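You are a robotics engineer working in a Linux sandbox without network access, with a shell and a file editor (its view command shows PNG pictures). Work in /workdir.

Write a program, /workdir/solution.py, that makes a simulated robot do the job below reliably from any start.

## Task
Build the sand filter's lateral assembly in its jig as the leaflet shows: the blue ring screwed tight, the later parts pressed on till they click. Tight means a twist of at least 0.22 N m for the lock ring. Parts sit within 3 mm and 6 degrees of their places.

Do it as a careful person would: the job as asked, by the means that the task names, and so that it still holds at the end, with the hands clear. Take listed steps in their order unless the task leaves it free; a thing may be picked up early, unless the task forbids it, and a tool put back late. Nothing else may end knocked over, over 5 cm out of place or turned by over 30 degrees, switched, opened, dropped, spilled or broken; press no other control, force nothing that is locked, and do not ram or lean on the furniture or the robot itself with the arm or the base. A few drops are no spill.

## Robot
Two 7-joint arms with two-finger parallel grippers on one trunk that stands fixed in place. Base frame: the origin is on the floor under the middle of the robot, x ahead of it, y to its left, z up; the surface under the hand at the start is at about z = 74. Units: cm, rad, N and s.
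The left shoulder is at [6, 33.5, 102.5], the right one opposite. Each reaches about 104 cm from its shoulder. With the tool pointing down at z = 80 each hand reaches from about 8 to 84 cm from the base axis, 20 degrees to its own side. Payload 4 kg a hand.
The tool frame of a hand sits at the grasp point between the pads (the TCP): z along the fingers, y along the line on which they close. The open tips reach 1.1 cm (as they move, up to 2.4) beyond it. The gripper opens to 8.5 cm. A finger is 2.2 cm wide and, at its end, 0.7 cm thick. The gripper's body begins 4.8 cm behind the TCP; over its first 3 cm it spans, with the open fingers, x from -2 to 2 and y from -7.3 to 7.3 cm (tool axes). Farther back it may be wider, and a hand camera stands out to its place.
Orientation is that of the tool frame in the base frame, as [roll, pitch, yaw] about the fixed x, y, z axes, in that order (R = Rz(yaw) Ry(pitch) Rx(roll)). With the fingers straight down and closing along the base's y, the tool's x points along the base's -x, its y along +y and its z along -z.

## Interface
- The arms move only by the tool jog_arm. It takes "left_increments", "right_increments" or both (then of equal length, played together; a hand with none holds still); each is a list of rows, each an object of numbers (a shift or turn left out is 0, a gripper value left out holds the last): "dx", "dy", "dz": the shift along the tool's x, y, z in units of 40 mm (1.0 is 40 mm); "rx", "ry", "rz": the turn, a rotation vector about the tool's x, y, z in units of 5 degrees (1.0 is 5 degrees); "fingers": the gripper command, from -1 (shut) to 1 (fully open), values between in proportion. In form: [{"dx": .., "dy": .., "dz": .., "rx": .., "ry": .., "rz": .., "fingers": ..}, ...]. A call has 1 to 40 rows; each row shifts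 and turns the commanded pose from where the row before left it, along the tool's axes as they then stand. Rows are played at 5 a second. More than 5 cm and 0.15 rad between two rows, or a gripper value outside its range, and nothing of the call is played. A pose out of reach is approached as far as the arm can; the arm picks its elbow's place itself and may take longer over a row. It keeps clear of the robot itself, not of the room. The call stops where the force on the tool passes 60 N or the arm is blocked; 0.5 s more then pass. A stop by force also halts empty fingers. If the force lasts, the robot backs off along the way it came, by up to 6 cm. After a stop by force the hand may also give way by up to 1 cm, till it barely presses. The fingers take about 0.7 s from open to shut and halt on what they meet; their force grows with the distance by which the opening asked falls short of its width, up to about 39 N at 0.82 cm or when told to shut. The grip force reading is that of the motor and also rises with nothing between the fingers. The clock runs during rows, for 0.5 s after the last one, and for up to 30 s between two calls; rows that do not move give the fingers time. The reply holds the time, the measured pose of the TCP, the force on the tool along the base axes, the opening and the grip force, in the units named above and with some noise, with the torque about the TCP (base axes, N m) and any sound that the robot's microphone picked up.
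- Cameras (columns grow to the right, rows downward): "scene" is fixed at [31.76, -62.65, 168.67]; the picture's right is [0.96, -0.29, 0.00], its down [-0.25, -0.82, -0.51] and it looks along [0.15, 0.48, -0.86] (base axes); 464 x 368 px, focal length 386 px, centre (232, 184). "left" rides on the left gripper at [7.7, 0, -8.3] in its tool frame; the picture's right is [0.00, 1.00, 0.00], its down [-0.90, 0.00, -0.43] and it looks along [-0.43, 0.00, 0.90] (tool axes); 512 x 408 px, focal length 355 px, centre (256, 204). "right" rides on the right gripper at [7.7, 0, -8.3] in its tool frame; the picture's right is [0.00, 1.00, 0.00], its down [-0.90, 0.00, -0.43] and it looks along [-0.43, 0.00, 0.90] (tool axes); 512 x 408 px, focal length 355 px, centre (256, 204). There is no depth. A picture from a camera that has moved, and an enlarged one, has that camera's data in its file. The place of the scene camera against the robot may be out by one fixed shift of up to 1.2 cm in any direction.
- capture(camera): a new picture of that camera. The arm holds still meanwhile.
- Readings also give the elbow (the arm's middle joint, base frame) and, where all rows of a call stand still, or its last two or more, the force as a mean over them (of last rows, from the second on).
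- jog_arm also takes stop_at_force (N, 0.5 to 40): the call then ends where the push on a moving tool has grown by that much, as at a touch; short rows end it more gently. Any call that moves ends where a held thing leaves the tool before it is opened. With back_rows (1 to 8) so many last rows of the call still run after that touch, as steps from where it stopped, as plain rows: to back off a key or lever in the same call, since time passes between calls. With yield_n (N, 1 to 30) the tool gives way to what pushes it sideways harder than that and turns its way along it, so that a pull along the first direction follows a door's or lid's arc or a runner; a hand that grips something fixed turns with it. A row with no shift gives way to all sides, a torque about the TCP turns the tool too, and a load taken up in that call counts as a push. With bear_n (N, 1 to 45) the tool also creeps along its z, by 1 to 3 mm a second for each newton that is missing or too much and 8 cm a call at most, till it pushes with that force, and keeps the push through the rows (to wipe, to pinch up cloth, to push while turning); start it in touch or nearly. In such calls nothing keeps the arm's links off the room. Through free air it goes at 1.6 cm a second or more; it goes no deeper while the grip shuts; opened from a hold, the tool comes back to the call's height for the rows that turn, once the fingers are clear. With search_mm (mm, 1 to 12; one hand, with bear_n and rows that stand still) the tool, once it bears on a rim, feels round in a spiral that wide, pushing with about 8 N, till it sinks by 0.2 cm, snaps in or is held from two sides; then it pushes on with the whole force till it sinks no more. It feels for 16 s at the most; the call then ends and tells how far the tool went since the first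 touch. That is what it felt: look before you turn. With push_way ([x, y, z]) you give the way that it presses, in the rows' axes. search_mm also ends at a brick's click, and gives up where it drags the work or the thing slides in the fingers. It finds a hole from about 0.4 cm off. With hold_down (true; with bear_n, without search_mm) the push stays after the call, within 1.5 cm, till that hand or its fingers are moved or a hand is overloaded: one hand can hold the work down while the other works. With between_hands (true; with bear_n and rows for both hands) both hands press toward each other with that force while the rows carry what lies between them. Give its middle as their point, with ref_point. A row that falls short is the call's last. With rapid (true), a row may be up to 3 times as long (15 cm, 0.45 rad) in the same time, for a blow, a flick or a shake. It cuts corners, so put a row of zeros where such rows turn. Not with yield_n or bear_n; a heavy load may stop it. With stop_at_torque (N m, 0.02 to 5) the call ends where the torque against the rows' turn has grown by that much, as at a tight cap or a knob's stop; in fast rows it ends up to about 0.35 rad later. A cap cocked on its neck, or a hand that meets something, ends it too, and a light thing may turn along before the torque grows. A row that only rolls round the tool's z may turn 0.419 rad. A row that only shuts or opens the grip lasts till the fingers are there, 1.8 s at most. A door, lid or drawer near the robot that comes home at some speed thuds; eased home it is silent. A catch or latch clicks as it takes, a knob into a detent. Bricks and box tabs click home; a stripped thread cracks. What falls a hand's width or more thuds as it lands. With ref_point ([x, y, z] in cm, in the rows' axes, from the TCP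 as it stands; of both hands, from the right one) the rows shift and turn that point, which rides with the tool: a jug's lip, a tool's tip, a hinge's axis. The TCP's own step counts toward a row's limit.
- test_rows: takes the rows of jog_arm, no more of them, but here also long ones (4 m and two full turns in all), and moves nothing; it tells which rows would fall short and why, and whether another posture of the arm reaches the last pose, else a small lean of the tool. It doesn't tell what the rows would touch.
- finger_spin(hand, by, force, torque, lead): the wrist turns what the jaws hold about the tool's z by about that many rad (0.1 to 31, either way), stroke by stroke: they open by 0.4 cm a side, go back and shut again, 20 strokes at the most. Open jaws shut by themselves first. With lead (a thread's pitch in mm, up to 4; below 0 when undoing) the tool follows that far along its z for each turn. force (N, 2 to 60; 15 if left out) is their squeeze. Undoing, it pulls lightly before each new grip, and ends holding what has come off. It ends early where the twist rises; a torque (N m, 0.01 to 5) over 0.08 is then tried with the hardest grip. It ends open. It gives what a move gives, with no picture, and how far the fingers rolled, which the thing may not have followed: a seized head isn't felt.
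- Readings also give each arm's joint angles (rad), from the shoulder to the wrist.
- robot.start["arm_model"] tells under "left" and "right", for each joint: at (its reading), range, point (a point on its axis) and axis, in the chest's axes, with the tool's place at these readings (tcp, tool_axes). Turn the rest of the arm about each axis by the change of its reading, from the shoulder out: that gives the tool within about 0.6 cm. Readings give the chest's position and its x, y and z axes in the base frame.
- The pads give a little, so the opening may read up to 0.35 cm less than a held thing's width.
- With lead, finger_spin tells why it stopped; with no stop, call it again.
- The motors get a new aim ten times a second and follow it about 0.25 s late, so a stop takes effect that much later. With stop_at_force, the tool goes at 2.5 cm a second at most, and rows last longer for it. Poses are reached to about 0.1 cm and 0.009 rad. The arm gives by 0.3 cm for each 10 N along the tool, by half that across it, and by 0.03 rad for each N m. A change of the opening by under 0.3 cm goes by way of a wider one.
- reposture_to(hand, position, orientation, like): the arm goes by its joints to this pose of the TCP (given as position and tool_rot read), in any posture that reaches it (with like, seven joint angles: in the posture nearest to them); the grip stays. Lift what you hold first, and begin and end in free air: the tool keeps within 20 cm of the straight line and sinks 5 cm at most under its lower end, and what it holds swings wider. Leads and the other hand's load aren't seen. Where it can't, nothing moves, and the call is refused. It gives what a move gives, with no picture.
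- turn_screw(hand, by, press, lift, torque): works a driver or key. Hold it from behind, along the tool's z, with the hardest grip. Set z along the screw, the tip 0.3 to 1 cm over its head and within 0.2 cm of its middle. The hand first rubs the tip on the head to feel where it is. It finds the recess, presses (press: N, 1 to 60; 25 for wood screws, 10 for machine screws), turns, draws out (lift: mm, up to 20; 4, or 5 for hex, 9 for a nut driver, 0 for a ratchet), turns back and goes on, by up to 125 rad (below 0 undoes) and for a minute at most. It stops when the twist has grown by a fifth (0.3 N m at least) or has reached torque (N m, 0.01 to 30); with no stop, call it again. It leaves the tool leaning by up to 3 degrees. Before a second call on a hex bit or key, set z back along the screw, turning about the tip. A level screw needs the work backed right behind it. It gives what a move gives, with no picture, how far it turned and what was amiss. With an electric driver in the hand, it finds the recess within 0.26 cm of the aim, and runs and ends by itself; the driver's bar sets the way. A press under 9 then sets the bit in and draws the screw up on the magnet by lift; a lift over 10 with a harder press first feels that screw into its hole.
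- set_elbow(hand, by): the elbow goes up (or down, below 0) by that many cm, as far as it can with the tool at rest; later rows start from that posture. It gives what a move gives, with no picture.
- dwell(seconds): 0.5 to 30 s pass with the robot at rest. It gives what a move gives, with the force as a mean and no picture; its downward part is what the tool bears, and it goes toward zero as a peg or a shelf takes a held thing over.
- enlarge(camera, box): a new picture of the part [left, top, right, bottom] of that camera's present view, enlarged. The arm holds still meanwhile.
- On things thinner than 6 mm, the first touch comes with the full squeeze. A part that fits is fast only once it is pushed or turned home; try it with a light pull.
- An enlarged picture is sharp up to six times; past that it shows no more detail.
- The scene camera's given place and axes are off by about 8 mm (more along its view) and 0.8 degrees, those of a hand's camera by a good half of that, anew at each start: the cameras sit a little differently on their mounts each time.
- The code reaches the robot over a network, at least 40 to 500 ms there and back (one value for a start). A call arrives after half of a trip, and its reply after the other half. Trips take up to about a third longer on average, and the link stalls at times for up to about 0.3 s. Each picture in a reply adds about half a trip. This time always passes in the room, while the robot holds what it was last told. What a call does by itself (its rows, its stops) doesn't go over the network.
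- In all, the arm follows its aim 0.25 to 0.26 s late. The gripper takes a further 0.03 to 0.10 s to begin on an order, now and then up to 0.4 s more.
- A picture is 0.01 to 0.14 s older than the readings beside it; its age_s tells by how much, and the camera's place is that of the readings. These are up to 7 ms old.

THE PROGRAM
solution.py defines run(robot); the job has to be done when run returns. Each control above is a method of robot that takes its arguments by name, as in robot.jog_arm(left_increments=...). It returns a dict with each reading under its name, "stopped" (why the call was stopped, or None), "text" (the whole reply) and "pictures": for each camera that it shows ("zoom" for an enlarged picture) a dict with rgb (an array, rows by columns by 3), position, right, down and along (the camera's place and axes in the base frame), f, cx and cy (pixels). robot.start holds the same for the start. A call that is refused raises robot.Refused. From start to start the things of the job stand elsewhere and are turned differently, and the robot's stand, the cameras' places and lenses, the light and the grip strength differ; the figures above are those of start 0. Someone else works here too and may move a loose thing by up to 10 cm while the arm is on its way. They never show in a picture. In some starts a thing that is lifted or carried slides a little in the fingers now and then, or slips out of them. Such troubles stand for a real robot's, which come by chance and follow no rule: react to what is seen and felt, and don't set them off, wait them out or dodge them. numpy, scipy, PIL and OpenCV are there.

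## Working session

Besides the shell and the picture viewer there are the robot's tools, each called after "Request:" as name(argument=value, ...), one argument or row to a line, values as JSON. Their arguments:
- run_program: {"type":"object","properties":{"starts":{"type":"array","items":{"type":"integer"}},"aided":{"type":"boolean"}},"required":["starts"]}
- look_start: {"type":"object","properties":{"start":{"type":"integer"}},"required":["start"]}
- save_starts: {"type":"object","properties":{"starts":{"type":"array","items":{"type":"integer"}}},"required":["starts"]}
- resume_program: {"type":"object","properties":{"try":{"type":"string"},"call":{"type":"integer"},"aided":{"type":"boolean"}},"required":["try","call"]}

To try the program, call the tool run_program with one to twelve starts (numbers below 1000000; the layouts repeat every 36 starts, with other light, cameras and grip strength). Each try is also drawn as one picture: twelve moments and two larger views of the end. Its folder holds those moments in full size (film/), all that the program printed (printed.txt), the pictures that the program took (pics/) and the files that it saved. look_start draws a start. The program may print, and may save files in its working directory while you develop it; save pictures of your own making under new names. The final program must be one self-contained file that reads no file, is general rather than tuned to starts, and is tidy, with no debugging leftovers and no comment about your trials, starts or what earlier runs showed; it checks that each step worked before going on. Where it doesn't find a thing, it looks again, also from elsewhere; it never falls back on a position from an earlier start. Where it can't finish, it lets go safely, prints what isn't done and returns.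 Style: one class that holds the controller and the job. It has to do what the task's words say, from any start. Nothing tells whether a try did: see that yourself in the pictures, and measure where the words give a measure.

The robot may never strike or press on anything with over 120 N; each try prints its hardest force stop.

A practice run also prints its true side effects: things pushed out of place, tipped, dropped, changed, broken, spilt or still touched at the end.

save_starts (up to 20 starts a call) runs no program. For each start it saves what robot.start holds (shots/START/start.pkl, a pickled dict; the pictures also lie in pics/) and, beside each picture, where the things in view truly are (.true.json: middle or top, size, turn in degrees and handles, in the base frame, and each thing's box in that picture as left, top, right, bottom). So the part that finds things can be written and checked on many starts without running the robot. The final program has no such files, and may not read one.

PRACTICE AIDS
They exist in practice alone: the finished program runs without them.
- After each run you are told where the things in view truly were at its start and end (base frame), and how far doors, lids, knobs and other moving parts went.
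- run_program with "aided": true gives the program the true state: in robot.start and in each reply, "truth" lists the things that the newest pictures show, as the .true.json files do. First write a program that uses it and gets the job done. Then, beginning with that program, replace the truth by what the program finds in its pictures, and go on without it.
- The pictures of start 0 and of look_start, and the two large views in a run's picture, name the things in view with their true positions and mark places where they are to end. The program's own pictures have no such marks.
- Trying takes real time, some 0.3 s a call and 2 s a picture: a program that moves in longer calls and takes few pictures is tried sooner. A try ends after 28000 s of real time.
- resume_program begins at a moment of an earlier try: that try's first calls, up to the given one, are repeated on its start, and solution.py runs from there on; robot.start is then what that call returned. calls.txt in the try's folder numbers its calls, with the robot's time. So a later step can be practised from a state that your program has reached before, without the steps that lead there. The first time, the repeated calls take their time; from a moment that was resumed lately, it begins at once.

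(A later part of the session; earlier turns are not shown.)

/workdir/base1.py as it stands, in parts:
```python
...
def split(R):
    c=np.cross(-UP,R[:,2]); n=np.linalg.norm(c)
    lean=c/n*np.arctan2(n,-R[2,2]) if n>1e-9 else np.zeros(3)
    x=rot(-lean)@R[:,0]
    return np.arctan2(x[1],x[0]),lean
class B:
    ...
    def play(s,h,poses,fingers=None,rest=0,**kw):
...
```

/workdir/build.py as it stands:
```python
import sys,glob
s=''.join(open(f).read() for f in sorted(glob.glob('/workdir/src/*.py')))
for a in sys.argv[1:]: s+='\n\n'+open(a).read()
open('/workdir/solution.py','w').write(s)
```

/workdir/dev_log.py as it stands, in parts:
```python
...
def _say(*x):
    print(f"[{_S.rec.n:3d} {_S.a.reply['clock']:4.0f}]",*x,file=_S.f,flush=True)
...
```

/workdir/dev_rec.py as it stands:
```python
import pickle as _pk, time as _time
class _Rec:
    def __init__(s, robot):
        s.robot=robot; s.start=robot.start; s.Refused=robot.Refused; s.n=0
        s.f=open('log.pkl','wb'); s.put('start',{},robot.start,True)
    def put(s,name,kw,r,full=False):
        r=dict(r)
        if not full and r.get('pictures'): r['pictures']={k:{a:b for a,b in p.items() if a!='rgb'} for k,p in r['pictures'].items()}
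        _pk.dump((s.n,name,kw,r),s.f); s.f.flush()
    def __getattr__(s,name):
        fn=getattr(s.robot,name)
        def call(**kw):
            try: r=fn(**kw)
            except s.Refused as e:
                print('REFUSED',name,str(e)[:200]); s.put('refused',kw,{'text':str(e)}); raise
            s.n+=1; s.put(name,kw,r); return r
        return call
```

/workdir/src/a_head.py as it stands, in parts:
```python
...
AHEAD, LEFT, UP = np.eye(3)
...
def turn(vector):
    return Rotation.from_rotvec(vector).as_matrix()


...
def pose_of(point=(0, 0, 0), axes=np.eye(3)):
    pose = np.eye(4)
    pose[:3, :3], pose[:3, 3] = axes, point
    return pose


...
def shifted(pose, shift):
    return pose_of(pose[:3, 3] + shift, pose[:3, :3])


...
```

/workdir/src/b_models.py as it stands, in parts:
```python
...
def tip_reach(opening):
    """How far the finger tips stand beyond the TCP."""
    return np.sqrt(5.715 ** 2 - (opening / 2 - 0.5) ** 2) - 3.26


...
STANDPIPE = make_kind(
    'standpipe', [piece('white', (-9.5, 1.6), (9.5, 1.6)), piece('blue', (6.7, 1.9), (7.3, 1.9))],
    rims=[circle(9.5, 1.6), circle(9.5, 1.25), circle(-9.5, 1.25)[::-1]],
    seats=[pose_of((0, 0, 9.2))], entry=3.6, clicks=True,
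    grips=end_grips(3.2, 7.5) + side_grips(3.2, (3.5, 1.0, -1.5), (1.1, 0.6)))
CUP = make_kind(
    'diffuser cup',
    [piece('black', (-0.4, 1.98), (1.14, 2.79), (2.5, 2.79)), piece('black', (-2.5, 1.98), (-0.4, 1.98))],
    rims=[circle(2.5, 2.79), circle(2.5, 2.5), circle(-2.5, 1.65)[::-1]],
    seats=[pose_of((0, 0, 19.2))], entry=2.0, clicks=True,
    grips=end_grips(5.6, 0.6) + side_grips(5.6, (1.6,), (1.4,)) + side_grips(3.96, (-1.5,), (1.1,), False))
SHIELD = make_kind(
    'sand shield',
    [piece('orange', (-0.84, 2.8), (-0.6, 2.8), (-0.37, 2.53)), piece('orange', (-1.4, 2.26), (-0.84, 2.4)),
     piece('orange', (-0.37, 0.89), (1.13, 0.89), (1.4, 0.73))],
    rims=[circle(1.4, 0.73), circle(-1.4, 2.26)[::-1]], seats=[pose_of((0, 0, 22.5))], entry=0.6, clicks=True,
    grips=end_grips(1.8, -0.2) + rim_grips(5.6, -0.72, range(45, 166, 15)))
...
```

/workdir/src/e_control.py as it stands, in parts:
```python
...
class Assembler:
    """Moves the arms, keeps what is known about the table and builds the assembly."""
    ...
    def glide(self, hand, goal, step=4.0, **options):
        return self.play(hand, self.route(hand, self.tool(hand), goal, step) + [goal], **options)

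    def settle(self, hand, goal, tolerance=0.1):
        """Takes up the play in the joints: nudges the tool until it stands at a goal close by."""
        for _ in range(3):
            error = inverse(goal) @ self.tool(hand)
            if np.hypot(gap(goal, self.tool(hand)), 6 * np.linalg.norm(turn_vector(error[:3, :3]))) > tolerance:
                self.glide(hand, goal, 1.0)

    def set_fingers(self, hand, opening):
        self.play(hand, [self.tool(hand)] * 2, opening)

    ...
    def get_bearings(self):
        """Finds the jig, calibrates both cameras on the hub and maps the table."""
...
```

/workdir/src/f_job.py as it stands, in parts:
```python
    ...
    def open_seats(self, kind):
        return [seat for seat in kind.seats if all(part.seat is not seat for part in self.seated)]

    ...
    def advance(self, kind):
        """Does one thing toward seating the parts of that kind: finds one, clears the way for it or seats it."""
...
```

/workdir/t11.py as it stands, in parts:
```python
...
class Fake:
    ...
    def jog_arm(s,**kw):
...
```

```bash
cd /workdir; cat > t48.py <<'E'
import pickle,sys,numpy as np
def load(run):
    f=open(f'runs/{run}/log.pkl','rb'); L=[]
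    while True:
        try: L.append(pickle.load(f))
        except EOFError: return L
if __name__=='__main__':
    L=load(sys.argv[1]); a,b=int(sys.argv[2]),int(sys.argv[3]); h=sys.argv[4]
    for n,name,kw,r in L:
        if a<=n<=b:
            T={t['name']:t['centre'] for t in r.get('truth') or [] if any(k in t['name'] for k in sys.argv[5:])}
            print(n,name,{k:v for k,v in kw.items() if 'incr' not in k},len(kw.get(h+'_increments',[])),r.get(h+'_position'),r.get(h+'_wrist_force'),r.get(h+'_gripper_width'),[l for l in r.get('text','').split('\n') if 'heard' in l],T)
E
python3 t48.py 029_start76 426 437 left shield cup
```

```text
426 enlarge {'camera': 'right', 'box': [263, 305, 366, 386]} 0 None None None [] {'diffuser cup': [44.5, -0.5, 97.7], 'sand shield': [44.5, -0.5, 103.9]}
427 enlarge {'camera': 'left', 'box': [68, 101, 453, 408]} 0 None None None [] {'diffuser cup': [44.5, -0.5, 97.7], 'sand shield': [44.5, -0.5, 103.9]}
428 jog_arm {'stop_at_force': 3} 5 [44.44, -0.49, 104.5] [-0.1, 0.6, -0.6] 1.79 [] {'diffuser cup': [44.5, -0.5, 97.7], 'sand shield': [44.5, -0.4, 102.2]}
429 jog_arm {} 2 [44.49, -0.55, 104.73] [0.1, 0.9, -0.3] 1.79 [] {'diffuser cup': [44.5, -0.5, 97.7], 'sand shield': [44.6, -0.5, 102.4]}
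430 jog_arm {} 2 [44.32, -0.57, 104.74] [-0.1, 0.2, 0.4] 1.79 [] {'diffuser cup': [44.5, -0.5, 97.7], 'sand shield': [44.4, -0.5, 102.4]}
431 jog_arm {} 2 [44.41, -0.66, 104.6] [0.0, -0.4, 0.2] 1.79 [] {'diffuser cup': [44.5, -0.5, 97.7], 'sand shield': [44.5, -0.6, 102.3]}
432 jog_arm {'stop_at_force': 3} 11 [44.47, -0.54, 103.47] [-0.4, 0.3, 1.2] 1.79 ['heard: snap, pop'] {'diffuser cup': [44.5, -0.4, 97.8], 'sand shield': [44.5, -0.5, 101.1]}
433 jog_arm {} 2 [44.47, -0.51, 103.43] [-1.1, -0.6, -0.2] 3.19 [] {'diffuser cup': [44.5, -0.4, 97.8], 'sand shield': [44.5, -0.4, 101.2]}
434 jog_arm {'stop_at_force': 8} 10 [44.49, -0.6, 107.92] [-0.3, 0.7, 0.1] 3.19 [] {'diffuser cup': [44.5, -0.4, 97.8], 'sand shield': [44.5, -0.4, 101.2]}
435 enlarge {'camera': 'left', 'box': [111, 95, 407, 331]} 0 None None None [] {'diffuser cup': [44.5, -0.4, 97.8], 'sand shield': [44.5, -0.4, 101.2]}
436 jog_arm {} 25 [33.86, 55.37, 108.22] [-0.6, -0.6, -0.5] 8.47 [] {'diffuser cup': [44.5, -0.4, 97.8], 'sand shield': [44.5, -0.4, 101.2]}
```

```bash
cd /workdir; python3 t48.py 029_start76 431 436 left shield cup standpipe "hub" | cut -c1-420; echo; python3 t48.py 019_start3 345 352 left shield cup standpipe| cut -c1-420; echo;  python3 t48.py 019_start8 454 461 left shield cup standpipe | cut -c1-420; python3 - <<'E'
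from t48 import load
L=load('029_start76')
print(L[432][3]['text'][:1800])
for t in L[432][3]['truth']:
    if any(k in t['name'] for k in ('cup','shield','standpipe')): print(t)
E
ls runs | wc -l; tail -3 runs/029_start76/calls.txt | cut -c1-300
```

```text
431 jog_arm {} 2 [44.41, -0.66, 104.6] [0.0, -0.4, 0.2] 1.79 [] {'hub cover': [44.5, -0.4, 79.7], 'standpipe': [44.5, -0.5, 87.7], 'diffuser cup': [44.5, -0.5, 97.7], 'sand shield': [44.5, -0.6, 102.3], 'filter hub': [44.5, -0.5, 78.5]}
432 jog_arm {'stop_at_force': 3} 11 [44.47, -0.54, 103.47] [-0.4, 0.3, 1.2] 1.79 ['heard: snap, pop'] {'hub cover': [44.5, -0.4, 79.7], 'standpipe': [44.5, -0.5, 87.7], 'diffuser cup': [44.5, -0.4, 97.8], 'sand shield': [44.5, -0.5, 101.1], 'filter hub': [44.5, -0.5, 78.5]}
433 jog_arm {} 2 [44.47, -0.51, 103.43] [-1.1, -0.6, -0.2] 3.19 [] {'hub cover': [44.5, -0.4, 79.7], 'standpipe': [44.5, -0.5, 87.7], 'diffuser cup': [44.5, -0.4, 97.8], 'sand shield': [44.5, -0.4, 101.2], 'filter hub': [44.5, -0.5, 78.5]}
434 jog_arm {'stop_at_force': 8} 10 [44.49, -0.6, 107.92] [-0.3, 0.7, 0.1] 3.19 [] {'hub cover': [44.5, -0.4, 79.7], 'standpipe': [44.5, -0.5, 87.7], 'diffuser cup': [44.5, -0.4, 97.8], 'sand shield': [44.5, -0.4, 101.2], 'filter hub': [44.5, -0.5, 78.5]}
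435 enlarge {'camera': 'left', 'box': [111, 95, 407, 331]} 0 None None None [] {'hub cover': [44.5, -0.4, 79.7], 'standpipe': [44.5, -0.5, 87.7], 'diffuser cup': [44.5, -0.4, 97.8], 'sand shield': [44.5, -0.4, 101.2], 'filter hub': [44.5, -0.5, 78.5]}
436 jog_arm {} 25 [33.86, 55.37, 108.22] [-0.6, -0.6, -0.5] 8.47 [] {'hub cover': [44.5, -0.4, 79.7], 'standpipe': [44.5, -0.5, 87.7], 'diffuser cup': [44.5, -0.4, 97.8], 'sand shield': [44.5, -0.4, 101.2]}

345 jog_arm {'stop_at_force': 3} 5 [49.55, 9.56, 104.43] [0.0, -0.3, -0.9] 1.77 [] {'standpipe': [49.5, 9.5, 87.7], 'diffuser cup': [49.5, 9.5, 97.7], 'sand shield': [49.5, 9.6, 102.2]}
346 jog_arm {} 2 [49.47, 9.47, 104.54] [0.3, -1.2, -0.5] 1.77 [] {'standpipe': [49.5, 9.5, 87.7], 'diffuser cup': [49.5, 9.5, 97.7], 'sand shield': [49.5, 9.5, 102.3]}
347 jog_arm {'stop_at_force': 3} 9 [49.48, 9.51, 103.25] [0.6, 1.3, 0.3] 1.77 ['heard: snap'] {'standpipe': [49.5, 9.5, 87.7], 'diffuser cup': [49.5, 9.5, 97.7], 'sand shield': [49.5, 9.5, 101.0]}
348 jog_arm {} 2 [49.45, 9.46, 103.26] [0.6, -0.1, 0.2] 3.14 ['heard: pop'] {'standpipe': [49.5, 9.5, 87.7], 'diffuser cup': [49.5, 9.5, 97.7], 'sand shield': [49.5, 9.5, 101.0]}
349 jog_arm {} 7 [49.35, 9.45, 107.84] [-1.0, -1.0, -0.2] 3.14 [] {'standpipe': [49.5, 9.5, 87.7], 'diffuser cup': [49.5, 9.5, 97.7], 'sand shield': [49.5, 9.5, 101.0]}
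350 enlarge {'camera': 'left', 'box': [95, 98, 407, 346]} 0 None None None [] {'standpipe': [49.5, 9.5, 87.7], 'diffuser cup': [49.5, 9.5, 97.7], 'sand shield': [49.5, 9.5, 101.0]}
351 jog_arm {} 19 [38.11, 55.52, 114.54] [-0.1, -0.7, 0.2] 3.14 [] {'standpipe': [49.5, 9.5, 87.7], 'diffuser cup': [49.5, 9.5, 97.7], 'sand shield': [49.5, 9.5, 101.0]}

454 jog_arm {'stop_at_force': 3} 4 [49.44, 9.64, 104.62] [0.1, -1.0, 0.1] 1.78 [] {'standpipe': [49.5, 9.5, 87.7], 'diffuser cup': [49.5, 9.5, 97.7], 'sand shield': [49.5, 9.6, 102.4]}
455 jog_arm {} 2 [49.4, 9.65, 104.42] [-1.3, -1.0, -0.4] 1.78 [] {'standpipe': [49.5, 9.5, 87.7], 'diffuser cup': [49.5, 9.5, 97.7], 'sand shield': [49.5, 9.6, 102.2]}
456 jog_arm {'stop_at_force': 3} 9 [49.33, 9.6, 103.22] [0.9, -0.2, 0.0] 1.78 ['heard: snap, pop'] {'standpipe': [49.5, 9.5, 87.7], 'diffuser cup': [49.4, 9.6, 97.7], 'sand shield': [49.4, 9.6, 101.0]}
457 jog_arm {} 2 [49.3, 9.65, 103.24] [0.5, -0.8, -0.3] 3.2 [] {'standpipe': [49.5, 9.5, 87.7], 'diffuser cup': [49.5, 9.5, 97.7], 'sand shield': [49.5, 9.5, 101.0]}
458 jog_arm {} 7 [49.18, 9.68, 107.9] [0.4, 0.4, 0.1] 3.2 [] {'standpipe': [49.5, 9.5, 87.7], 'diffuser cup': [49.5, 9.5, 97.7], 'sand shield': [49.5, 9.5, 101.0]}
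459 enlarge {'camera': 'left', 'box': [113, 101, 403, 333]} 0 None None None [] {'standpipe': [49.5, 9.5, 87.7], 'diffuser cup': [49.5, 9.5, 97.7], 'sand shield': [49.5, 9.5, 101.0]}
460 jog_arm {} 19 [38.28, 55.43, 114.08] [-0.2, -0.1, 0.1] 3.2 [] {'standpipe': [49.5, 9.5, 87.7], 'diffuser cup': [49.5, 9.5, 97.7], 'sand shield': [49.5, 9.5, 101.0]}
clock: 1060.3
left_position: [44.47, -0.54, 103.47]
left_tool_rot: [-3.138, -0.019, 0.784]
left_wrist_force: [-0.4, 0.3, 1.2]
left_torque: [-0.01, 0.0, -0.01]
left_gripper_width: 1.79
left_grasp_force: 29.9
left_joint angles: [0.77, 0.496, 0.073, 1.236, -0.016, 1.412, -1.485]
left_elbow: [20.81, 19.46, 139.66]
right_position: [34.24, -55.42, 108.61]
right_tool_rot: [-3.136, 0.649, -1.944]
right_wrist_force: [-0.9, -0.4, 0.0]
right_torque: [-0.01, 0.0, -0.04]
right_gripper_width: 8.51
right_grasp_force: 0.1
right_joint angles: [-0.518, 0.438, 0.855, 1.508, -0.677, 1.902, -0.565]
right_elbow: [21.52, -42.42, 140.31]
left joints allow a turn about the tool's z of: [5.236, -1.745]
chest position: [0.0, -0.01, 102.48]
chest axes: [[1.0, 0.0, 0.0], [0.0, 1.0, 0.0], [0.0, 0.0, 1.0]]
heard: snap, pop
stopped in row 11 (left hand): the force on the tool changed by as much as was asked; the commanded pose now lies on the row's line, as far along as the tool got
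{'name': 'standpipe', 'centre': [44.5, -0.5, 87.7], 'size': [3.8, 3.8, 19.0], 'yaw': -43.0, 'tilt': 0, 'foot_top_z': [78.2, 97.2]}
{'name': 'diffuser cup', 'centre': [44.5, -0.4, 97.8], 'size': [5.6, 5.6, 5.0], 'yaw': -120.0, 'tilt': 0, 'foot_top_z': [95.3, 100.3]}
{'name': 'sand shield', 'centre': [44.5, -0.5, 101.1], 'size': [5.6, 5.6, 2.8], 'yaw': 68.0, 'tilt': 0, 'foot_top_z': [99.7, 102.6]}
102
434 1064.2 s jog_arm
435 1064.3 s enlarge
436 1070.2 s jog_arm
```

```bash
cd /workdir; cp solution.py solution_dev029.py; cat > solution.py <<'E'
import numpy as np
def run(robot):
    def show(tag,r):
        T={t['name'][-6:]:t['centre'] for t in r.get('truth') or [] if any(k in t['name'] for k in ('cup','shield','standpipe','filter hub'))}
        print(tag,r['left_position'],r['left_wrist_force'],r['left_gripper_width'],[l[:60] for l in r['text'].split('\n') if 'heard' in l or 'stopped' in l],T)
    show('start',robot.start)
    j=lambda rows,**k: robot.jog_arm(left_increments=rows,**k)
    if robot.start['left_gripper_width']>2.5: show('close',j([{'fingers':-1},{}]))
    show('bear6',j([{'dz':0}]*2,bear_n=6))
    show('bear12',j([{'dz':0}]*2,bear_n=12))
    show('bear24',j([{'dz':0}]*2,bear_n=24))
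    for i in range(4): show('lift',j([{'dz':-0.025}]*3))
    show('dwell',robot.dwell(seconds=2))
    show('down',j([{'dz':0.025}]*14,stop_at_force=5))
    show('bear12',j([{'dz':0}]*2,bear_n=12))
E
```

```text
(no output)
```

Request:
resume_program(
  try="029_start76",
  call=432,
  aided=true,
)

```text
start 76: the program ran to its end; ended at 959 s after 10 calls; force stops 0; side effects: lat hub was pushed out of place; picture: runs/030_start76/film.png
truly, at the start (base frame, cm): slotted lateral middle [28.4, 32.0, 76.1], turned 55.0 degrees; slotted lateral middle [35.1, 26.9, 76.1], turned 96.0 degrees; slotted lateral middle [36.4, 18.5, 75.2], turned -4.0 degrees; slotted lateral middle [44.8, 25.2, 76.1], turned -79.0 degrees; slotted lateral middle [28.9, -15.0, 75.6], turned 92.0 degrees; slotted lateral middle [61.0, -14.4, 75.2], turned 13.0 degrees; slotted lateral middle [66.0, -31.6, 75.2], turned -74.0 degrees; slotted lateral middle [46.7, -24.2, 76.1], turned -85.0 degrees; hub cover middle [59.0, 26.3, 74.9], turned -48.0 degrees; lock ring middle [53.3, 40.7, 74.8], turned -34.0 degrees; standpipe middle [55.2, 2.2, 84.7], turned -32.0 degrees; air bleed tube middle [55.7, -23.8, 82.0], turned -85.0 degrees; bleed screen middle [46.1, -35.8, 75.3], turned -96.0 degrees; diffuser cup middle [35.9, -38.9, 76.5], turned -165.0 degrees; sand shield middle [42.5, 45.7, 75.4], turned 125.0 degrees; filter hub middle [44.5, -0.5, 78.5], turned -90.0 degrees
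truly, at the end (base frame, cm): slotted lateral middle [28.3, 31.3, 76.1], turned 55.0 degrees; slotted lateral middle [44.7, 44.5, 77.9], turned 155.0 degrees; slotted lateral middle [56.3, 31.0, 76.9], turned -72.0 degrees; slotted lateral middle [44.1, 37.2, 76.9], turned -161.0 degrees; slotted lateral middle [50.3, 49.5, 76.9], turned 108.0 degrees; slotted lateral middle [57.5, 49.0, 76.9], turned 64.0 degrees; slotted lateral middle [49.1, 31.5, 76.9], turned -116.0 degrees; slotted lateral middle [62.4, 43.5, 76.9], turned 19.0 degrees; hub cover middle [60.6, 24.2, 74.9], turned -47.0 degrees; lock ring middle [53.3, 40.7, 74.8], turned -34.0 degrees; standpipe middle [91.3, 52.1, 75.8], turned 172.0 degrees; air bleed tube middle [55.5, -24.1, 82.1], turned -85.0 degrees; bleed screen middle [44.5, -36.0, 75.3], turned -152.0 degrees; diffuser cup middle [35.9, -38.9, 76.5], turned -165.0 degrees; sand shield middle [42.5, 45.7, 75.4], turned 125.0 degrees; pipe stand middle [56.0, -27.3, 76.1], turned -85.0 degrees
start [37.1, 11.81, 130.26] [0.5, 0.6, 0.4] 0.01 [] {'ndpipe': [91.3, 52.1, 75.8], 'er cup': [35.9, -38.9, 76.5], 'shield': [42.5, 45.7, 75.4]}
bear6 [37.26, 12.06, 129.91] [0.1, -0.8, 0.4] 0.01 [] {'ndpipe': [91.3, 52.1, 75.8], 'er cup': [35.9, -38.9, 76.5], 'shield': [42.5, 45.7, 75.4]}
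bear12 [37.63, 12.38, 129.14] [0.2, 0.0, 0.1] 0.01 [] {'ndpipe': [91.3, 52.1, 75.8], 'er cup': [35.9, -38.9, 76.5], 'shield': [42.5, 45.7, 75.4]}
bear24 [38.17, 12.8, 128.12] [-0.3, -0.7, 1.3] 0.01 [] {'ndpipe': [91.3, 52.1, 75.8], 'er cup': [35.9, -38.9, 76.5], 'shield': [42.5, 45.7, 75.4]}
lift [37.95, 12.7, 128.43] [-1.0, -0.3, 0.6] 0.01 [] {'ndpipe': [91.3, 52.1, 75.8], 'er cup': [35.9, -38.9, 76.5], 'shield': [42.5, 45.7, 75.4]}
lift [37.8, 12.59, 128.56] [0.5, -0.7, -0.3] 0.01 [] {'ndpipe': [91.3, 52.1, 75.8], 'er cup': [35.9, -38.9, 76.5], 'shield': [42.5, 45.7, 75.4]}
lift [37.71, 12.39, 128.83] [0.5, 0.1, 0.2] 0.01 [] {'ndpipe': [91.3, 52.1, 75.8], 'er cup': [35.9, -38.9, 76.5], 'shield': [42.5, 45.7, 75.4]}
lift [37.71, 12.26, 129.05] [-0.3, -0.4, 0.3] 0.01 [] {'ndpipe': [91.3, 52.1, 75.8], 'er cup': [35.9, -38.9, 76.5], 'shield': [42.5, 45.7, 75.4]}
dwell [37.7, 12.25, 129.04] [0.2, -0.5, 0.2] 0.01 [] {'ndpipe': [91.3, 52.1, 75.8], 'er cup': [35.9, -38.9, 76.5], 'shield': [42.5, 45.7, 75.4]}
down [38.23, 12.98, 127.96] [-0.6, 0.6, 0.7] 0.01 [] {'ndpipe': [91.3, 52.1, 75.8], 'er cup': [35.9, -38.9, 76.5], 'shield': [42.5, 45.7, 75.4]}
bear12 [38.58, 13.27, 127.15] [-0.1, -0.6, 0.3] 0.01 [] {'ndpipe': [91.3, 52.1, 75.8], 'er cup': [35.9, -38.9, 76.5], 'shield': [42.5, 45.7, 75.4]}
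```

```bash
cd /workdir; cat > dev_pop.py <<'E'
def _build(self):
    if not self.get_bearings(): return
    for kind in (STANDPIPE,CUP,SHIELD):
        for _ in range(5):
            if self.open_seats(kind): self.advance(kind)
Assembler.build=_build
_lg=Assembler.let_go
def _let_go(self,seat):
    if seat is not None and self.held.kind is SHIELD:
        h=self.held.hand
        def show(tag):
            r=self.reply
            T={t['name'][-3:]:t['centre'] for t in r.get('truth') or [] if any(k in t['name'] for k in ('cup','shield','standpipe','filter hub'))}
            _say('EXP',tag,r[h+'_position'],r[h+'_wrist_force'],r[h+'_torque'],r[h+'_gripper_width'],[l[:40] for l in r['text'].split('\n') if 'heard' in l or 'stopped' in l],T)
            return r['text']
        home=self.tool(h)
        for rnd in range(3):
            popped=False
            for k,(dz,dx,ang) in enumerate([(0.15,0,0),(0.3,0,0),(0,0.25,0),(0,0,0.03),(0,0,0.07),(0,0.5,0),(0,0,0.12),(0,0,0.2)]):
                g=pose_of(home[:3,3]+(dx,0,dz),turn(home[:3,0]*ang)@home[:3,:3])
                self.play(h,[g,g]); t=show(f'provoke {dz} {dx} {ang}')
                self.glide(h,shifted(home,UP*0.1),0.1); t+=show('back')
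                if 'pop' in t: popped=True; break
            if not popped: break
            for f in (5,12,24):
                tool=self.tool(h)
                self.play(h,[tool]*2,bear_n=f,push_way=(-tool[2,:3]).tolist()); t=show(f'bear {f}')
                if 'snap' in t: break
            else:
                self.glide(h,shifted(home,UP*0.8),0.2); show('lift')
                self.glide(h,shifted(home,-UP*0.3),0.1,stop_at_force=6); show('down')
            self.glide(h,home,0.1); show('home')
    return _lg(self,seat)
Assembler.let_go=_let_go
E
python3 build.py dev_rec.py dev_log.py dev_pop.py; tail -5 solution.py
```

```text
                self.glide(h,shifted(home,UP*0.8),0.2); show('lift')
                self.glide(h,shifted(home,-UP*0.3),0.1,stop_at_force=6); show('down')
            self.glide(h,home,0.1); show('home')
    return _lg(self,seat)
Assembler.let_go=_let_go
```

Request:
run_program(
  starts=[3,39],
  aided=true,
)

```text
start 3: the program ran to its end; ended at 389 s after 170 calls; force stops 0; side effects: none; picture: runs/031_start3/film.png
truly, at the start (base frame, cm): slotted lateral middle [34.1, 34.6, 76.1], turned 94.0 degrees; slotted lateral middle [41.5, 31.1, 76.2], turned 91.0 degrees; slotted lateral middle [40.8, 55.9, 75.2], turned 179.0 degrees; slotted lateral middle [48.4, 35.7, 76.1], turned 94.0 degrees; slotted lateral middle [36.8, -3.2, 75.2], turned 147.0 degrees; slotted lateral middle [42.7, -34.2, 75.2], turned -86.0 degrees; slotted lateral middle [30.8, -14.6, 75.2], turned -84.0 degrees; slotted lateral middle [57.7, -15.6, 75.2], turned -71.0 degrees; hub cover middle [64.1, 38.1, 74.9], turned -108.0 degrees; lock ring middle [64.4, 53.1, 74.8], turned -147.0 degrees; standpipe middle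 [58.4, -34.3, 83.5], turned 101.0 degrees; air bleed tube middle [63.7, -8.7, 82.0], turned -92.0 degrees; bleed screen middle [34.9, -26.2, 75.3], turned -110.0 degrees; diffuser cup middle [50.2, -30.6, 76.5], turned 162.0 degrees; sand shield middle [52.2, 52.3, 75.4], turned -67.0 degrees; lateral board middle [41.2, 35.1, 74.6], turned -86.0 degrees
truly, at the end (base frame, cm): slotted lateral middle [34.1, 34.6, 76.1], turned 94.0 degrees; slotted lateral middle [41.5, 31.1, 76.2], turned 91.0 degrees; slotted lateral middle [40.8, 55.9, 75.2], turned 179.0 degrees; slotted lateral middle [48.4, 35.7, 76.1], turned 94.0 degrees; slotted lateral middle [36.8, -3.2, 75.2], turned 147.0 degrees; slotted lateral middle [42.7, -34.2, 75.2], turned -86.0 degrees; slotted lateral middle [30.8, -14.6, 75.2], turned -84.0 degrees; slotted lateral middle [57.7, -15.6, 75.2], turned -71.0 degrees; hub cover middle [64.1, 38.1, 74.9], turned -108.0 degrees; lock ring middle [64.4, 53.1, 74.8], turned -147.0 degrees; standpipe middle [49.5, 9.5, 87.7], turned 147.0 degrees; air bleed tube middle [63.7, -8.7, 82.0], turned -92.0 degrees; bleed screen middle [34.9, -26.2, 75.3], turned -110.0 degrees; diffuser cup middle [49.6, 9.5, 97.8], turned -159.0 degrees; sand shield middle [49.6, 9.5, 101.2], turned -123.0 degrees; sample tube middle [45.5, 65.0, 77.8], turned -90.0 degrees
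Not done: lateral, hub cover, lock ring, air bleed tube, bleed screen, standpipe, diffuser cup, sand shield
clock 388.9 calls 170

start 39: the program ran to its end; ended at 433 s after 188 calls; force stops 0; side effects: none; picture: runs/031_start39/film.png
truly, at the start (base frame, cm): slotted lateral middle [34.1, 34.6, 76.1], turned 94.0 degrees; slotted lateral middle [41.5, 31.1, 76.2], turned 91.0 degrees; slotted lateral middle [40.8, 55.9, 75.2], turned 179.0 degrees; slotted lateral middle [48.4, 35.7, 76.1], turned 94.0 degrees; slotted lateral middle [36.8, -3.2, 75.2], turned 147.0 degrees; slotted lateral middle [42.7, -34.2, 75.2], turned -86.0 degrees; slotted lateral middle [30.8, -14.6, 75.2], turned -84.0 degrees; slotted lateral middle [57.7, -15.6, 75.2], turned -71.0 degrees; hub cover middle [64.1, 38.1, 74.9], turned -108.0 degrees; lock ring middle [64.4, 53.1, 74.8], turned -147.0 degrees; standpipe middle [58.4, -34.3, 83.5], turned 101.0 degrees; air bleed tube middle [63.7, -8.7, 82.0], turned -92.0 degrees; bleed screen middle [34.9, -26.2, 75.3], turned -110.0 degrees; diffuser cup middle [50.2, -30.6, 76.5], turned 162.0 degrees; sand shield middle [52.2, 52.3, 75.4], turned -67.0 degrees; lateral board middle [41.2, 35.1, 74.6], turned -86.0 degrees
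truly, at the end (base frame, cm): slotted lateral middle [34.1, 34.6, 76.1], turned 94.0 degrees; slotted lateral middle [41.5, 31.1, 76.2], turned 91.0 degrees; slotted lateral middle [40.8, 55.9, 75.2], turned 179.0 degrees; slotted lateral middle [48.4, 35.7, 76.1], turned 94.0 degrees; slotted lateral middle [36.8, -3.2, 75.2], turned 147.0 degrees; slotted lateral middle [42.7, -34.2, 75.2], turned -86.0 degrees; slotted lateral middle [30.8, -14.6, 75.2], turned -84.0 degrees; slotted lateral middle [57.7, -15.6, 75.2], turned -71.0 degrees; hub cover middle [64.1, 38.1, 74.9], turned -108.0 degrees; lock ring middle [64.4, 53.1, 74.8], turned -147.0 degrees; standpipe middle [49.5, 9.5, 87.7], turned 146.0 degrees; air bleed tube middle [63.7, -8.7, 82.0], turned -92.0 degrees; bleed screen middle [34.9, -26.2, 75.3], turned -110.0 degrees; diffuser cup middle [49.5, 9.6, 97.8], turned -156.0 degrees; sand shield middle [49.5, 9.6, 101.2], turned -120.0 degrees; sample tube middle [45.5, 65.0, 77.8], turned -90.0 degrees
Not done: lateral, hub cover, lock ring, air bleed tube, bleed screen, standpipe, diffuser cup, sand shield
clock 433.1 calls 188
```

```bash
cd /workdir; for s in 3 39; do echo == $s; grep "EXP\|lower" runs/031_start$s/dev.txt | sed "s/'//g" | cut -c1-260; done
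```

```text
== 3
[104  273]   lower True (-0.01,0.05,0.03)
[121  305]   lower True (0.01,0.08,0.08)
[138  343]   lower True (-0.01,-0.05,0.09)
[139  344] EXP provoke 0.15 0 0 [49.41, 9.54, 103.33] [0.1, -0.1, -2.2] [0.05, 0.12, 0.03] 1.76 [] {ipe: [49.5, 9.5, 87.7], cup: [49.5, 9.5, 97.7], eld: [49.5, 9.5, 101.0], hub: [49.5, 9.5, 78.5]}
[140  346] EXP back [49.4, 9.56, 103.43] [-1.2, 1.3, -3.7] [0.01, 0.08, 0.01] 1.76 [] {ipe: [49.5, 9.5, 87.8], cup: [49.5, 9.5, 97.8], eld: [49.5, 9.5, 101.2], hub: [49.5, 9.5, 78.6]}
[141  347] EXP provoke 0.3 0 0 [49.47, 9.5, 103.65] [0.1, 0.0, -2.8] [0.06, 0.11, -0.01] 1.76 [] {ipe: [49.5, 9.5, 88.0], cup: [49.5, 9.4, 98.0], eld: [49.5, 9.4, 101.4], hub: [49.5, 9.5, 78.8]}
[142  348] EXP back [49.42, 9.55, 103.42] [-0.3, -0.4, -2.0] [0.03, 0.08, 0.01] 1.76 [] {ipe: [49.5, 9.5, 87.8], cup: [49.5, 9.5, 97.8], eld: [49.5, 9.5, 101.1], hub: [49.5, 9.5, 78.6]}
[143  349] EXP provoke 0 0.25 0 [49.63, 9.59, 103.45] [-0.9, -0.3, 0.8] [-0.01, 0.12, 0.02] 1.76 [heard: pop] {ipe: [49.6, 9.5, 87.7], cup: [49.7, 9.5, 97.9], eld: [49.7, 9.5, 101.2], hub: [49.6, 9.5, 78.5]}
[144  351] EXP back [49.47, 9.53, 103.41] [0.8, 0.0, 0.7] [0.06, -0.02, 0.01] 1.76 [] {ipe: [49.5, 9.5, 87.7], cup: [49.5, 9.4, 97.8], eld: [49.5, 9.4, 101.1], hub: [49.5, 9.5, 78.5]}
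[145  352] EXP bear 5 [49.47, 9.5, 103.29] [0.3, 1.2, 3.7] [0.0, 0.07, -0.02] 1.76 [] {ipe: [49.5, 9.5, 87.7], cup: [49.5, 9.4, 97.7], eld: [49.5, 9.4, 101.0], hub: [49.5, 9.5, 78.5]}
[146  353] EXP bear 12 [49.49, 9.49, 103.29] [-0.6, 2.8, 11.2] [0.09, 0.15, 0.01] 1.76 [] {ipe: [49.5, 9.5, 87.7], cup: [49.6, 9.4, 97.7], eld: [49.5, 9.4, 101.0], hub: [49.5, 9.5, 78.5]}
[147  354] EXP bear 24 [49.52, 9.41, 103.18] [-1.0, 0.5, 20.4] [0.01, 0.14, 0.01] 1.76 [heard: pop] {ipe: [49.6, 9.5, 87.7], cup: [49.6, 9.4, 97.7], eld: [49.6, 9.3, 101.0], hub: [49.5, 9.5, 78.5]}
[148  356] EXP lift [49.4, 9.55, 103.12] [1.8, -0.8, 4.1] [-0.07, -0.14, 0.03] 1.76 [heard: snap] {ipe: [49.5, 9.5, 87.7], cup: [49.5, 9.5, 97.7], eld: [49.4, 9.5, 101.0], hub: [49.5, 9.5, 78.5]}
[149  357] EXP down [49.39, 9.57, 103.11] [1.2, -1.5, 4.5] [-0.04, -0.06, -0.01] 1.76 [] {ipe: [49.5, 9.5, 87.7], cup: [49.4, 9.5, 97.7], eld: [49.4, 9.5, 101.0], hub: [49.5, 9.5, 78.5]}
[150  358] EXP home [49.43, 9.6, 103.11] [1.2, -1.6, 2.2] [-0.1, -0.14, -0.02] 1.76 [] {ipe: [49.5, 9.5, 87.7], cup: [49.5, 9.5, 97.7], eld: [49.5, 9.5, 101.0], hub: [49.5, 9.5, 78.5]}
[151  360] EXP provoke 0.15 0 0 [49.4, 9.61, 103.36] [1.1, 0.7, -1.3] [-0.02, -0.03, 0.0] 1.76 [] {ipe: [49.5, 9.5, 87.7], cup: [49.4, 9.6, 97.9], eld: [49.4, 9.6, 101.2], hub: [49.5, 9.5, 78.5]}
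[152  361] EXP back [49.41, 9.48, 103.43] [-0.2, 1.1, -0.6] [0.03, -0.03, -0.03] 1.76 [] {ipe: [49.5, 9.5, 87.7], cup: [49.4, 9.4, 98.0], eld: [49.4, 9.4, 101.3], hub: [49.5, 9.5, 78.5]}
[153  362] EXP provoke 0.3 0 0 [49.45, 9.54, 103.66] [-0.2, -0.6, -0.1] [-0.01, 0.03, 0.03] 1.76 [] {ipe: [49.5, 9.5, 87.7], cup: [49.5, 9.5, 98.2], eld: [49.5, 9.5, 101.5], hub: [49.5, 9.5, 78.5]}
[154  363] EXP back [49.46, 9.57, 103.38] [0.0, -0.4, -0.2] [0.03, 0.04, -0.03] 1.76 [] {ipe: [49.5, 9.5, 87.7], cup: [49.5, 9.5, 98.0], eld: [49.5, 9.5, 101.3], hub: [49.5, 9.5, 78.5]}
[155  364] EXP provoke 0 0.25 0 [49.57, 9.54, 103.35] [-0.9, -0.3, -0.3] [0.0, 0.02, -0.01] 1.76 [] {ipe: [49.5, 9.5, 87.7], cup: [49.6, 9.5, 97.9], eld: [49.6, 9.5, 101.3], hub: [49.5, 9.5, 78.5]}
[156  366] EXP back [49.41, 9.54, 103.41] [-0.7, 0.1, -0.1] [0.03, 0.04, 0.0] 1.76 [] {ipe: [49.5, 9.5, 87.7], cup: [49.5, 9.5, 98.0], eld: [49.5, 9.5, 101.3], hub: [49.5, 9.5, 78.5]}
[157  367] EXP provoke 0 0 0.03 [49.39, 9.52, 103.36] [-0.9, -1.2, 0.0] [-0.02, 0.02, -0.01] 1.76 [] {ipe: [49.6, 9.5, 87.7], cup: [49.6, 9.5, 98.0], eld: [49.5, 9.5, 101.3], hub: [49.5, 9.5, 78.5]}
[158  368] EXP back [49.47, 9.55, 103.43] [-0.7, 0.8, 0.7] [0.03, 0.0, -0.01] 1.76 [] {ipe: [49.5, 9.5, 87.7], cup: [49.6, 9.5, 98.0], eld: [49.5, 9.5, 101.3], hub: [49.5, 9.5, 78.5]}
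[159  369] EXP provoke 0 0 0.07 [49.36, 9.5, 103.37] [-1.5, 0.2, 1.2] [-0.05, 0.19, 0.0] 1.76 [] {ipe: [49.7, 9.6, 87.8], cup: [49.7, 9.6, 98.0], eld: [49.5, 9.5, 101.3], hub: [49.6, 9.5, 78.6]}
[160  370] EXP back [49.55, 9.55, 103.32] [-0.9, -0.2, -1.2] [0.0, 0.07, 0.02] 1.76 [] {ipe: [49.6, 9.5, 87.7], cup: [49.6, 9.5, 97.9], eld: [49.6, 9.5, 101.2], hub: [49.5, 9.5, 78.5]}
[161  371] EXP provoke 0 0.5 0 [49.81, 9.56, 103.31] [-2.1, 0.2, 2.2] [0.0, 0.13, 0.02] 1.76 [] {ipe: [49.7, 9.5, 87.8], cup: [49.8, 9.5, 97.9], eld: [49.8, 9.5, 101.2], hub: [49.6, 9.5, 78.6]}
[162  373] EXP back [49.46, 9.57, 103.37] [-0.2, 0.7, -0.2] [0.02, 0.03, 0.0] 1.76 [] {ipe: [49.5, 9.5, 87.7], cup: [49.5, 9.5, 97.9], eld: [49.5, 9.5, 101.3], hub: [49.5, 9.5, 78.5]}
[163  374] EXP provoke 0 0 0.12 [49.38, 9.51, 103.41] [-1.2, -1.0, -0.6] [-0.18, 0.41, -0.02] 1.78 [] {ipe: [49.8, 9.6, 87.8], cup: [49.9, 9.6, 98.0], eld: [49.6, 9.5, 101.3], hub: [49.6, 9.5, 78.6]}
[164  375] EXP back [49.56, 9.61, 103.42] [0.6, -0.6, -0.8] [0.0, 0.06, -0.01] 1.78 [] {ipe: [49.5, 9.5, 87.7], cup: [49.6, 9.5, 98.0], eld: [49.6, 9.6, 101.3], hub: [49.5, 9.5, 78.5]}
[165  376] EXP provoke 0 0 0.2 [49.28, 9.42, 103.42] [-3.1, 0.3, 1.6] [-0.18, 0.6, -0.04] 1.84 [] {ipe: [49.8, 9.6, 87.8], cup: [49.9, 9.6, 98.0], eld: [49.6, 9.5, 101.3], hub: [49.6, 9.5, 78.6]}
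[166  378] EXP back [49.55, 9.63, 103.28] [-0.6, -0.9, 0.8] [-0.01, 0.02, 0.01] 1.76 [] {ipe: [49.6, 9.5, 87.7], cup: [49.6, 9.6, 97.8], eld: [49.6, 9.6, 101.2], hub: [49.5, 9.5, 78.5]}
== 39
[105  278]   lower True (0.01,-0.00,-0.05)
[122  311]   lower True (-0.04,0.00,-0.04)
[158  387]   lower True (0.02,-0.01,0.10)
[159  388] EXP provoke 0.15 0 0 [49.48, 9.44, 103.29] [0.2, 0.6, -2.1] [-0.12, -0.04, -0.02] 1.8 [] {ipe: [49.5, 9.5, 87.7], cup: [49.5, 9.5, 97.7], eld: [49.5, 9.5, 101.0], hub: [49.5, 9.5, 78.5]}
[160  390] EXP back [49.5, 9.45, 103.4] [0.0, -0.2, -4.0] [-0.14, -0.02, -0.01] 1.8 [] {ipe: [49.5, 9.5, 87.8], cup: [49.5, 9.5, 97.8], eld: [49.5, 9.5, 101.2], hub: [49.5, 9.5, 78.6]}
[161  391] EXP provoke 0.3 0 0 [49.5, 9.5, 103.78] [0.3, -1.0, -0.4] [-0.04, 0.03, 0.01] 1.8 [heard: pop] {ipe: [49.5, 9.6, 87.7], cup: [49.5, 9.6, 98.2], eld: [49.5, 9.6, 101.5], hub: [49.5, 9.5, 78.5]}
[162  393] EXP back [49.46, 9.5, 103.37] [-0.5, -0.1, 1.8] [-0.05, -0.01, -0.02] 1.8 [] {ipe: [49.5, 9.5, 87.7], cup: [49.5, 9.6, 97.8], eld: [49.5, 9.5, 101.1], hub: [49.5, 9.5, 78.5]}
[163  394] EXP bear 5 [49.45, 9.47, 103.24] [0.0, 0.9, 3.1] [-0.07, 0.03, 0.0] 1.8 [] {ipe: [49.5, 9.5, 87.7], cup: [49.5, 9.6, 97.7], eld: [49.5, 9.5, 101.0], hub: [49.5, 9.5, 78.5]}
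[164  395] EXP bear 12 [49.46, 9.47, 103.23] [-2.1, -0.5, 10.9] [-0.1, 0.16, -0.02] 1.8 [] {ipe: [49.5, 9.5, 87.7], cup: [49.5, 9.5, 97.7], eld: [49.5, 9.5, 101.0], hub: [49.5, 9.5, 78.5]}
[165  396] EXP bear 24 [49.53, 9.34, 103.21] [-0.1, 0.3, 20.0] [0.0, 0.09, -0.01] 1.8 [heard: pop] {ipe: [49.5, 9.5, 87.7], cup: [49.5, 9.4, 97.7], eld: [49.5, 9.4, 101.0], hub: [49.5, 9.5, 78.5]}
[166  398] EXP lift [49.49, 9.5, 103.22] [0.4, -0.8, 6.4] [-0.16, -0.14, 0.01] 1.8 [heard: snap] {ipe: [49.5, 9.5, 87.7], cup: [49.5, 9.6, 97.7], eld: [49.5, 9.5, 101.0], hub: [49.5, 9.5, 78.5]}
[167  400] EXP down [49.47, 9.5, 103.21] [0.5, 0.3, 10.9] [-0.04, -0.09, -0.02] 1.8 [] {ipe: [49.5, 9.5, 87.7], cup: [49.5, 9.5, 97.7], eld: [49.5, 9.5, 101.0], hub: [49.5, 9.5, 78.5]}
[168  401] EXP home [49.49, 9.46, 103.22] [1.3, 0.7, 9.2] [-0.07, -0.12, -0.01] 1.8 [] {ipe: [49.5, 9.5, 87.7], cup: [49.5, 9.5, 97.7], eld: [49.5, 9.5, 101.0], hub: [49.5, 9.5, 78.5]}
[169  402] EXP provoke 0.15 0 0 [49.51, 9.44, 103.21] [0.5, 0.0, 6.0] [-0.09, -0.14, 0.05] 1.8 [] {ipe: [49.5, 9.5, 87.7], cup: [49.5, 9.5, 97.7], eld: [49.5, 9.5, 101.0], hub: [49.5, 9.5, 78.5]}
[170  403] EXP back [49.41, 9.45, 103.22] [2.0, 0.6, 3.5] [-0.09, -0.15, 0.01] 1.8 [] {ipe: [49.5, 9.5, 87.7], cup: [49.4, 9.5, 97.7], eld: [49.4, 9.5, 101.0], hub: [49.5, 9.5, 78.5]}
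[171  404] EXP provoke 0.3 0 0 [49.4, 9.47, 103.39] [0.2, -0.7, -0.3] [-0.04, -0.02, -0.02] 1.8 [] {ipe: [49.4, 9.5, 87.7], cup: [49.4, 9.6, 97.9], eld: [49.4, 9.5, 101.2], hub: [49.5, 9.5, 78.5]}
[172  405] EXP back [49.5, 9.47, 103.37] [0.1, -1.1, 0.7] [-0.02, 0.04, 0.01] 1.8 [] {ipe: [49.5, 9.5, 87.7], cup: [49.5, 9.6, 97.9], eld: [49.5, 9.5, 101.2], hub: [49.5, 9.5, 78.5]}
[173  407] EXP provoke 0 0.25 0 [49.63, 9.47, 103.33] [-1.6, 0.2, 1.6] [-0.05, 0.08, 0.02] 1.8 [] {ipe: [49.6, 9.5, 87.7], cup: [49.7, 9.5, 97.8], eld: [49.7, 9.5, 101.2], hub: [49.5, 9.5, 78.5]}
[174  408] EXP back [49.56, 9.41, 103.35] [-0.5, -0.1, 1.0] [0.03, 0.02, -0.02] 1.8 [] {ipe: [49.5, 9.5, 87.7], cup: [49.6, 9.5, 97.8], eld: [49.6, 9.5, 101.2], hub: [49.5, 9.5, 78.5]}
[175  409] EXP provoke 0 0 0.03 [49.5, 9.4, 103.38] [0.1, -1.2, 1.6] [-0.12, 0.0, 0.01] 1.8 [] {ipe: [49.5, 9.6, 87.7], cup: [49.5, 9.7, 97.9], eld: [49.5, 9.5, 101.2], hub: [49.5, 9.6, 78.5]}
[176  410] EXP back [49.48, 9.44, 103.32] [0.3, -0.1, 1.4] [-0.05, -0.03, -0.04] 1.8 [] {ipe: [49.5, 9.5, 87.7], cup: [49.5, 9.6, 97.8], eld: [49.5, 9.5, 101.1], hub: [49.5, 9.5, 78.5]}
[177  411] EXP provoke 0 0 0.07 [49.48, 9.32, 103.38] [0.1, -2.4, 2.0] [-0.3, -0.07, 0.0] 1.8 [] {ipe: [49.5, 9.7, 87.8], cup: [49.5, 9.7, 97.9], eld: [49.5, 9.5, 101.2], hub: [49.5, 9.6, 78.6]}
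[178  413] EXP back [49.46, 9.55, 103.32] [-0.4, -1.4, 1.6] [-0.11, -0.03, 0.02] 1.8 [] {ipe: [49.5, 9.6, 87.7], cup: [49.5, 9.7, 97.8], eld: [49.5, 9.6, 101.1], hub: [49.5, 9.6, 78.5]}
[179  414] EXP provoke 0 0.5 0 [49.93, 9.5, 103.3] [-1.9, 0.4, 3.0] [-0.12, 0.13, -0.01] 1.8 [] {ipe: [49.7, 9.6, 87.8], cup: [49.9, 9.6, 97.8], eld: [49.9, 9.6, 101.1], hub: [49.6, 9.5, 78.6]}
[180  416] EXP back [49.57, 9.48, 103.34] [0.2, 0.8, 0.7] [-0.05, 0.04, 0.0] 1.8 [] {ipe: [49.5, 9.5, 87.7], cup: [49.6, 9.5, 97.8], eld: [49.6, 9.5, 101.2], hub: [49.5, 9.5, 78.5]}
[181  417] EXP provoke 0 0 0.12 [49.51, 9.26, 103.44] [-0.7, -2.7, 1.1] [-0.55, -0.07, 0.0] 1.8 [] {ipe: [49.5, 9.8, 87.8], cup: [49.5, 9.8, 98.0], eld: [49.5, 9.5, 101.3], hub: [49.5, 9.6, 78.6]}
[182  418] EXP back [49.44, 9.62, 103.25] [0.3, -1.5, 0.2] [-0.13, 0.01, 0.02] 1.8 [] {ipe: [49.5, 9.6, 87.7], cup: [49.5, 9.7, 97.7], eld: [49.5, 9.7, 101.1], hub: [49.5, 9.6, 78.5]}
[183  420] EXP provoke 0 0 0.2 [49.46, 9.14, 103.45] [-0.1, -4.6, 2.8] [-0.63, -0.16, -0.01] 1.9 [] {ipe: [49.4, 9.8, 87.8], cup: [49.4, 9.8, 98.0], eld: [49.4, 9.5, 101.3], hub: [49.5, 9.6, 78.6]}
[184  422] EXP back [49.52, 9.67, 103.19] [0.1, -1.6, 1.4] [-0.12, -0.02, 0.0] 1.84 [] {ipe: [49.5, 9.6, 87.7], cup: [49.5, 9.8, 97.7], eld: [49.5, 9.8, 101.1], hub: [49.5, 9.6, 78.5]}
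```

```bash
cd /workdir; cat > dev_pop.py <<'E'
def _build(self):
    if not self.get_bearings(): return
    for kind in (STANDPIPE,CUP,SHIELD):
        for _ in range(5):
            if self.open_seats(kind): self.advance(kind)
Assembler.build=_build
def _show(self,h,tag):
    r=self.reply
    T={t['name'][-3:]:t['centre'] for t in r.get('truth') or [] if any(k in t['name'] for k in ('cup','shield','standpipe','filter hub'))}
    _say('EXP',tag,r[h+'_position'],r[h+'_wrist_force'],r[h+'_gripper_width'],[l[:40] for l in r['text'].split('\n') if 'heard' in l or 'stopped' in l],T)
    return r['text']
_lo=Assembler.lower
def _lower(self,h,goal,fitting):
    if self.held.kind is not SHIELD or not fitting: return _lo(self,h,goal,fitting)
    show=lambda tag:_show(self,h,tag)
    above=shifted(goal,UP*1.4)
    self.glide(h,above,0.5,stop_at_force=3); self.settle(h,above,0.08)
    self.glide(h,shifted(goal,UP*0.4),0.15,stop_at_force=3); show('over')
    self.set_fingers(h,3.1); t=show('released')
    self.glide(h,shifted(goal,UP*3),0.5); t+=show('up')
    self.set_fingers(h,0); t+=show('shut')
    self.glide(h,shifted(goal,UP*0.5),0.1,stop_at_force=3); t+=show('poke')
    self.glide(h,shifted(goal,UP*3),0.5); self.set_fingers(h,3.1)
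    def pop():
        self.glide(h,goal,0.4,stop_at_force=4); self.set_fingers(h,0); t=show('regrip')
        home=self.tool(h)
        for dz,dx in [(0.3,0),(0.3,0.25),(0.6,0.4),(0.3,-0.5)]:
            if 'pop' in t: break
            g=shifted(home,(dx,0,dz)); self.play(h,[g,g]); t+=show(f'provoke {dz} {dx}')
        return home
    home=pop()
    self.glide(h,shifted(home,UP*1.2),0.3); show('lift1.2')
    self.glide(h,shifted(home,-UP*0.5),0.15,stop_at_force=3); t=show('down')
    if 'snap' not in t:
        self.glide(h,shifted(home,UP*4),0.5); show('lift4'); self.settle(h,shifted(home,UP*4),0.08)
        self.glide(h,shifted(home,-UP*0.5),0.15,stop_at_force=3); t=show('down')
    if 'snap' in t:
        self.set_fingers(h,3.1); show('open'); home=pop()
        self.glide(h,home,0.15,stop_at_force=2); show('back')
    self.set_fingers(h,6.9); show('open')
    g=goal.copy(); g[2,3]=self.hub[2,3]+19.2+0.6+tip_reach(5.6)
    self.glide(h,g,0.3,stop_at_force=3); self.settle(h,g,0.08); show('at cup')
    self.set_fingers(h,0); t=show('cup gripped')
    self.glide(h,shifted(g,-UP*0.6),0.1,stop_at_force=3); t+=show('push3')
    if 'snap' not in t:
        self.glide(h,shifted(g,-UP*0.8),0.1,stop_at_force=10); t+=show('push10')
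    if 'snap' not in t:
        self.glide(h,shifted(g,UP*1.2),0.3); show('lift1.2')
        self.glide(h,shifted(g,-UP*0.5),0.15,stop_at_force=3); t=show('down')
    self.set_fingers(h,6.9); show('open')
    self.glide(h,goal,0.4); self.set_fingers(h,0); show('regrip')
    self.glide(h,shifted(goal,UP*0.3),0.03); show('test pull')
    self.glide(h,goal,0.1); self.clicked=True
    return True
Assembler.lower=_lower
E
python3 build.py dev_rec.py dev_log.py dev_pop.py
cat > t49.py <<'E'
from t48 import load
import glob,re,collections,numpy as np
R=collections.defaultdict(list)
for run in sorted(glob.glob('runs/02[1249]_*')):
    L=load(run[5:]); kinds={}; lows={}
    for l in open(run+'/dev.txt'):
        m=re.match(r'\[ *(\d+) +\d+\] TAKE (.*) (left|right)',l)
        if m: kinds[int(m[1])]=(m[2].split()[-1],m[3])
    for i,(n,name,kw,r) in enumerate(L):
        if name=='jog_arm' and 'snap' in r['text']:
            k,h=kinds[max(x for x in kinds if x<n)]
            R[k+('*' if 'search_mm' in kw else '' if 'stop_at_force' in kw else '?')].append(r[h+'_wrist_force'])
for k,v in R.items():
    v=np.array(v); print(k,len(v),'Fz',np.percentile(v[:,2],[0,10,50,90,100]).round(1),'Fxy',np.percentile(np.hypot(*v[:,:2].T),[50,90,100]).round(1))
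E
python3 t49.py
```

```text
tube 29 Fz [-2.8 -1.6  0.2  1.1  1.7] Fxy [0.9 2.3 2.8]
screen* 1 Fz [1.2 1.2 1.2 1.2 1.2] Fxy [0.7 0.7 0.7]
standpipe 15 Fz [-2.  -1.9 -1.5 -0.8  0. ] Fxy [0.8 1.4 2.3]
cup 21 Fz [-2.2 -2.1 -0.9  0.   0.9] Fxy [0.8 1.5 2.4]
shield 26 Fz [-2.6 -1.4  0.   0.8  1.2] Fxy [0.7 1.3 1.5]
screen 26 Fz [-1.4 -1.  -0.   1.2  2.1] Fxy [0.9 1.7 2.2]
standpipe* 11 Fz [-0.8 -0.7  0.1  1.   1.1] Fxy [0.9 1.  1.1]
cup* 5 Fz [-0.1  0.1  0.6  0.9  1. ] Fxy [0.6 0.8 0.9]
```

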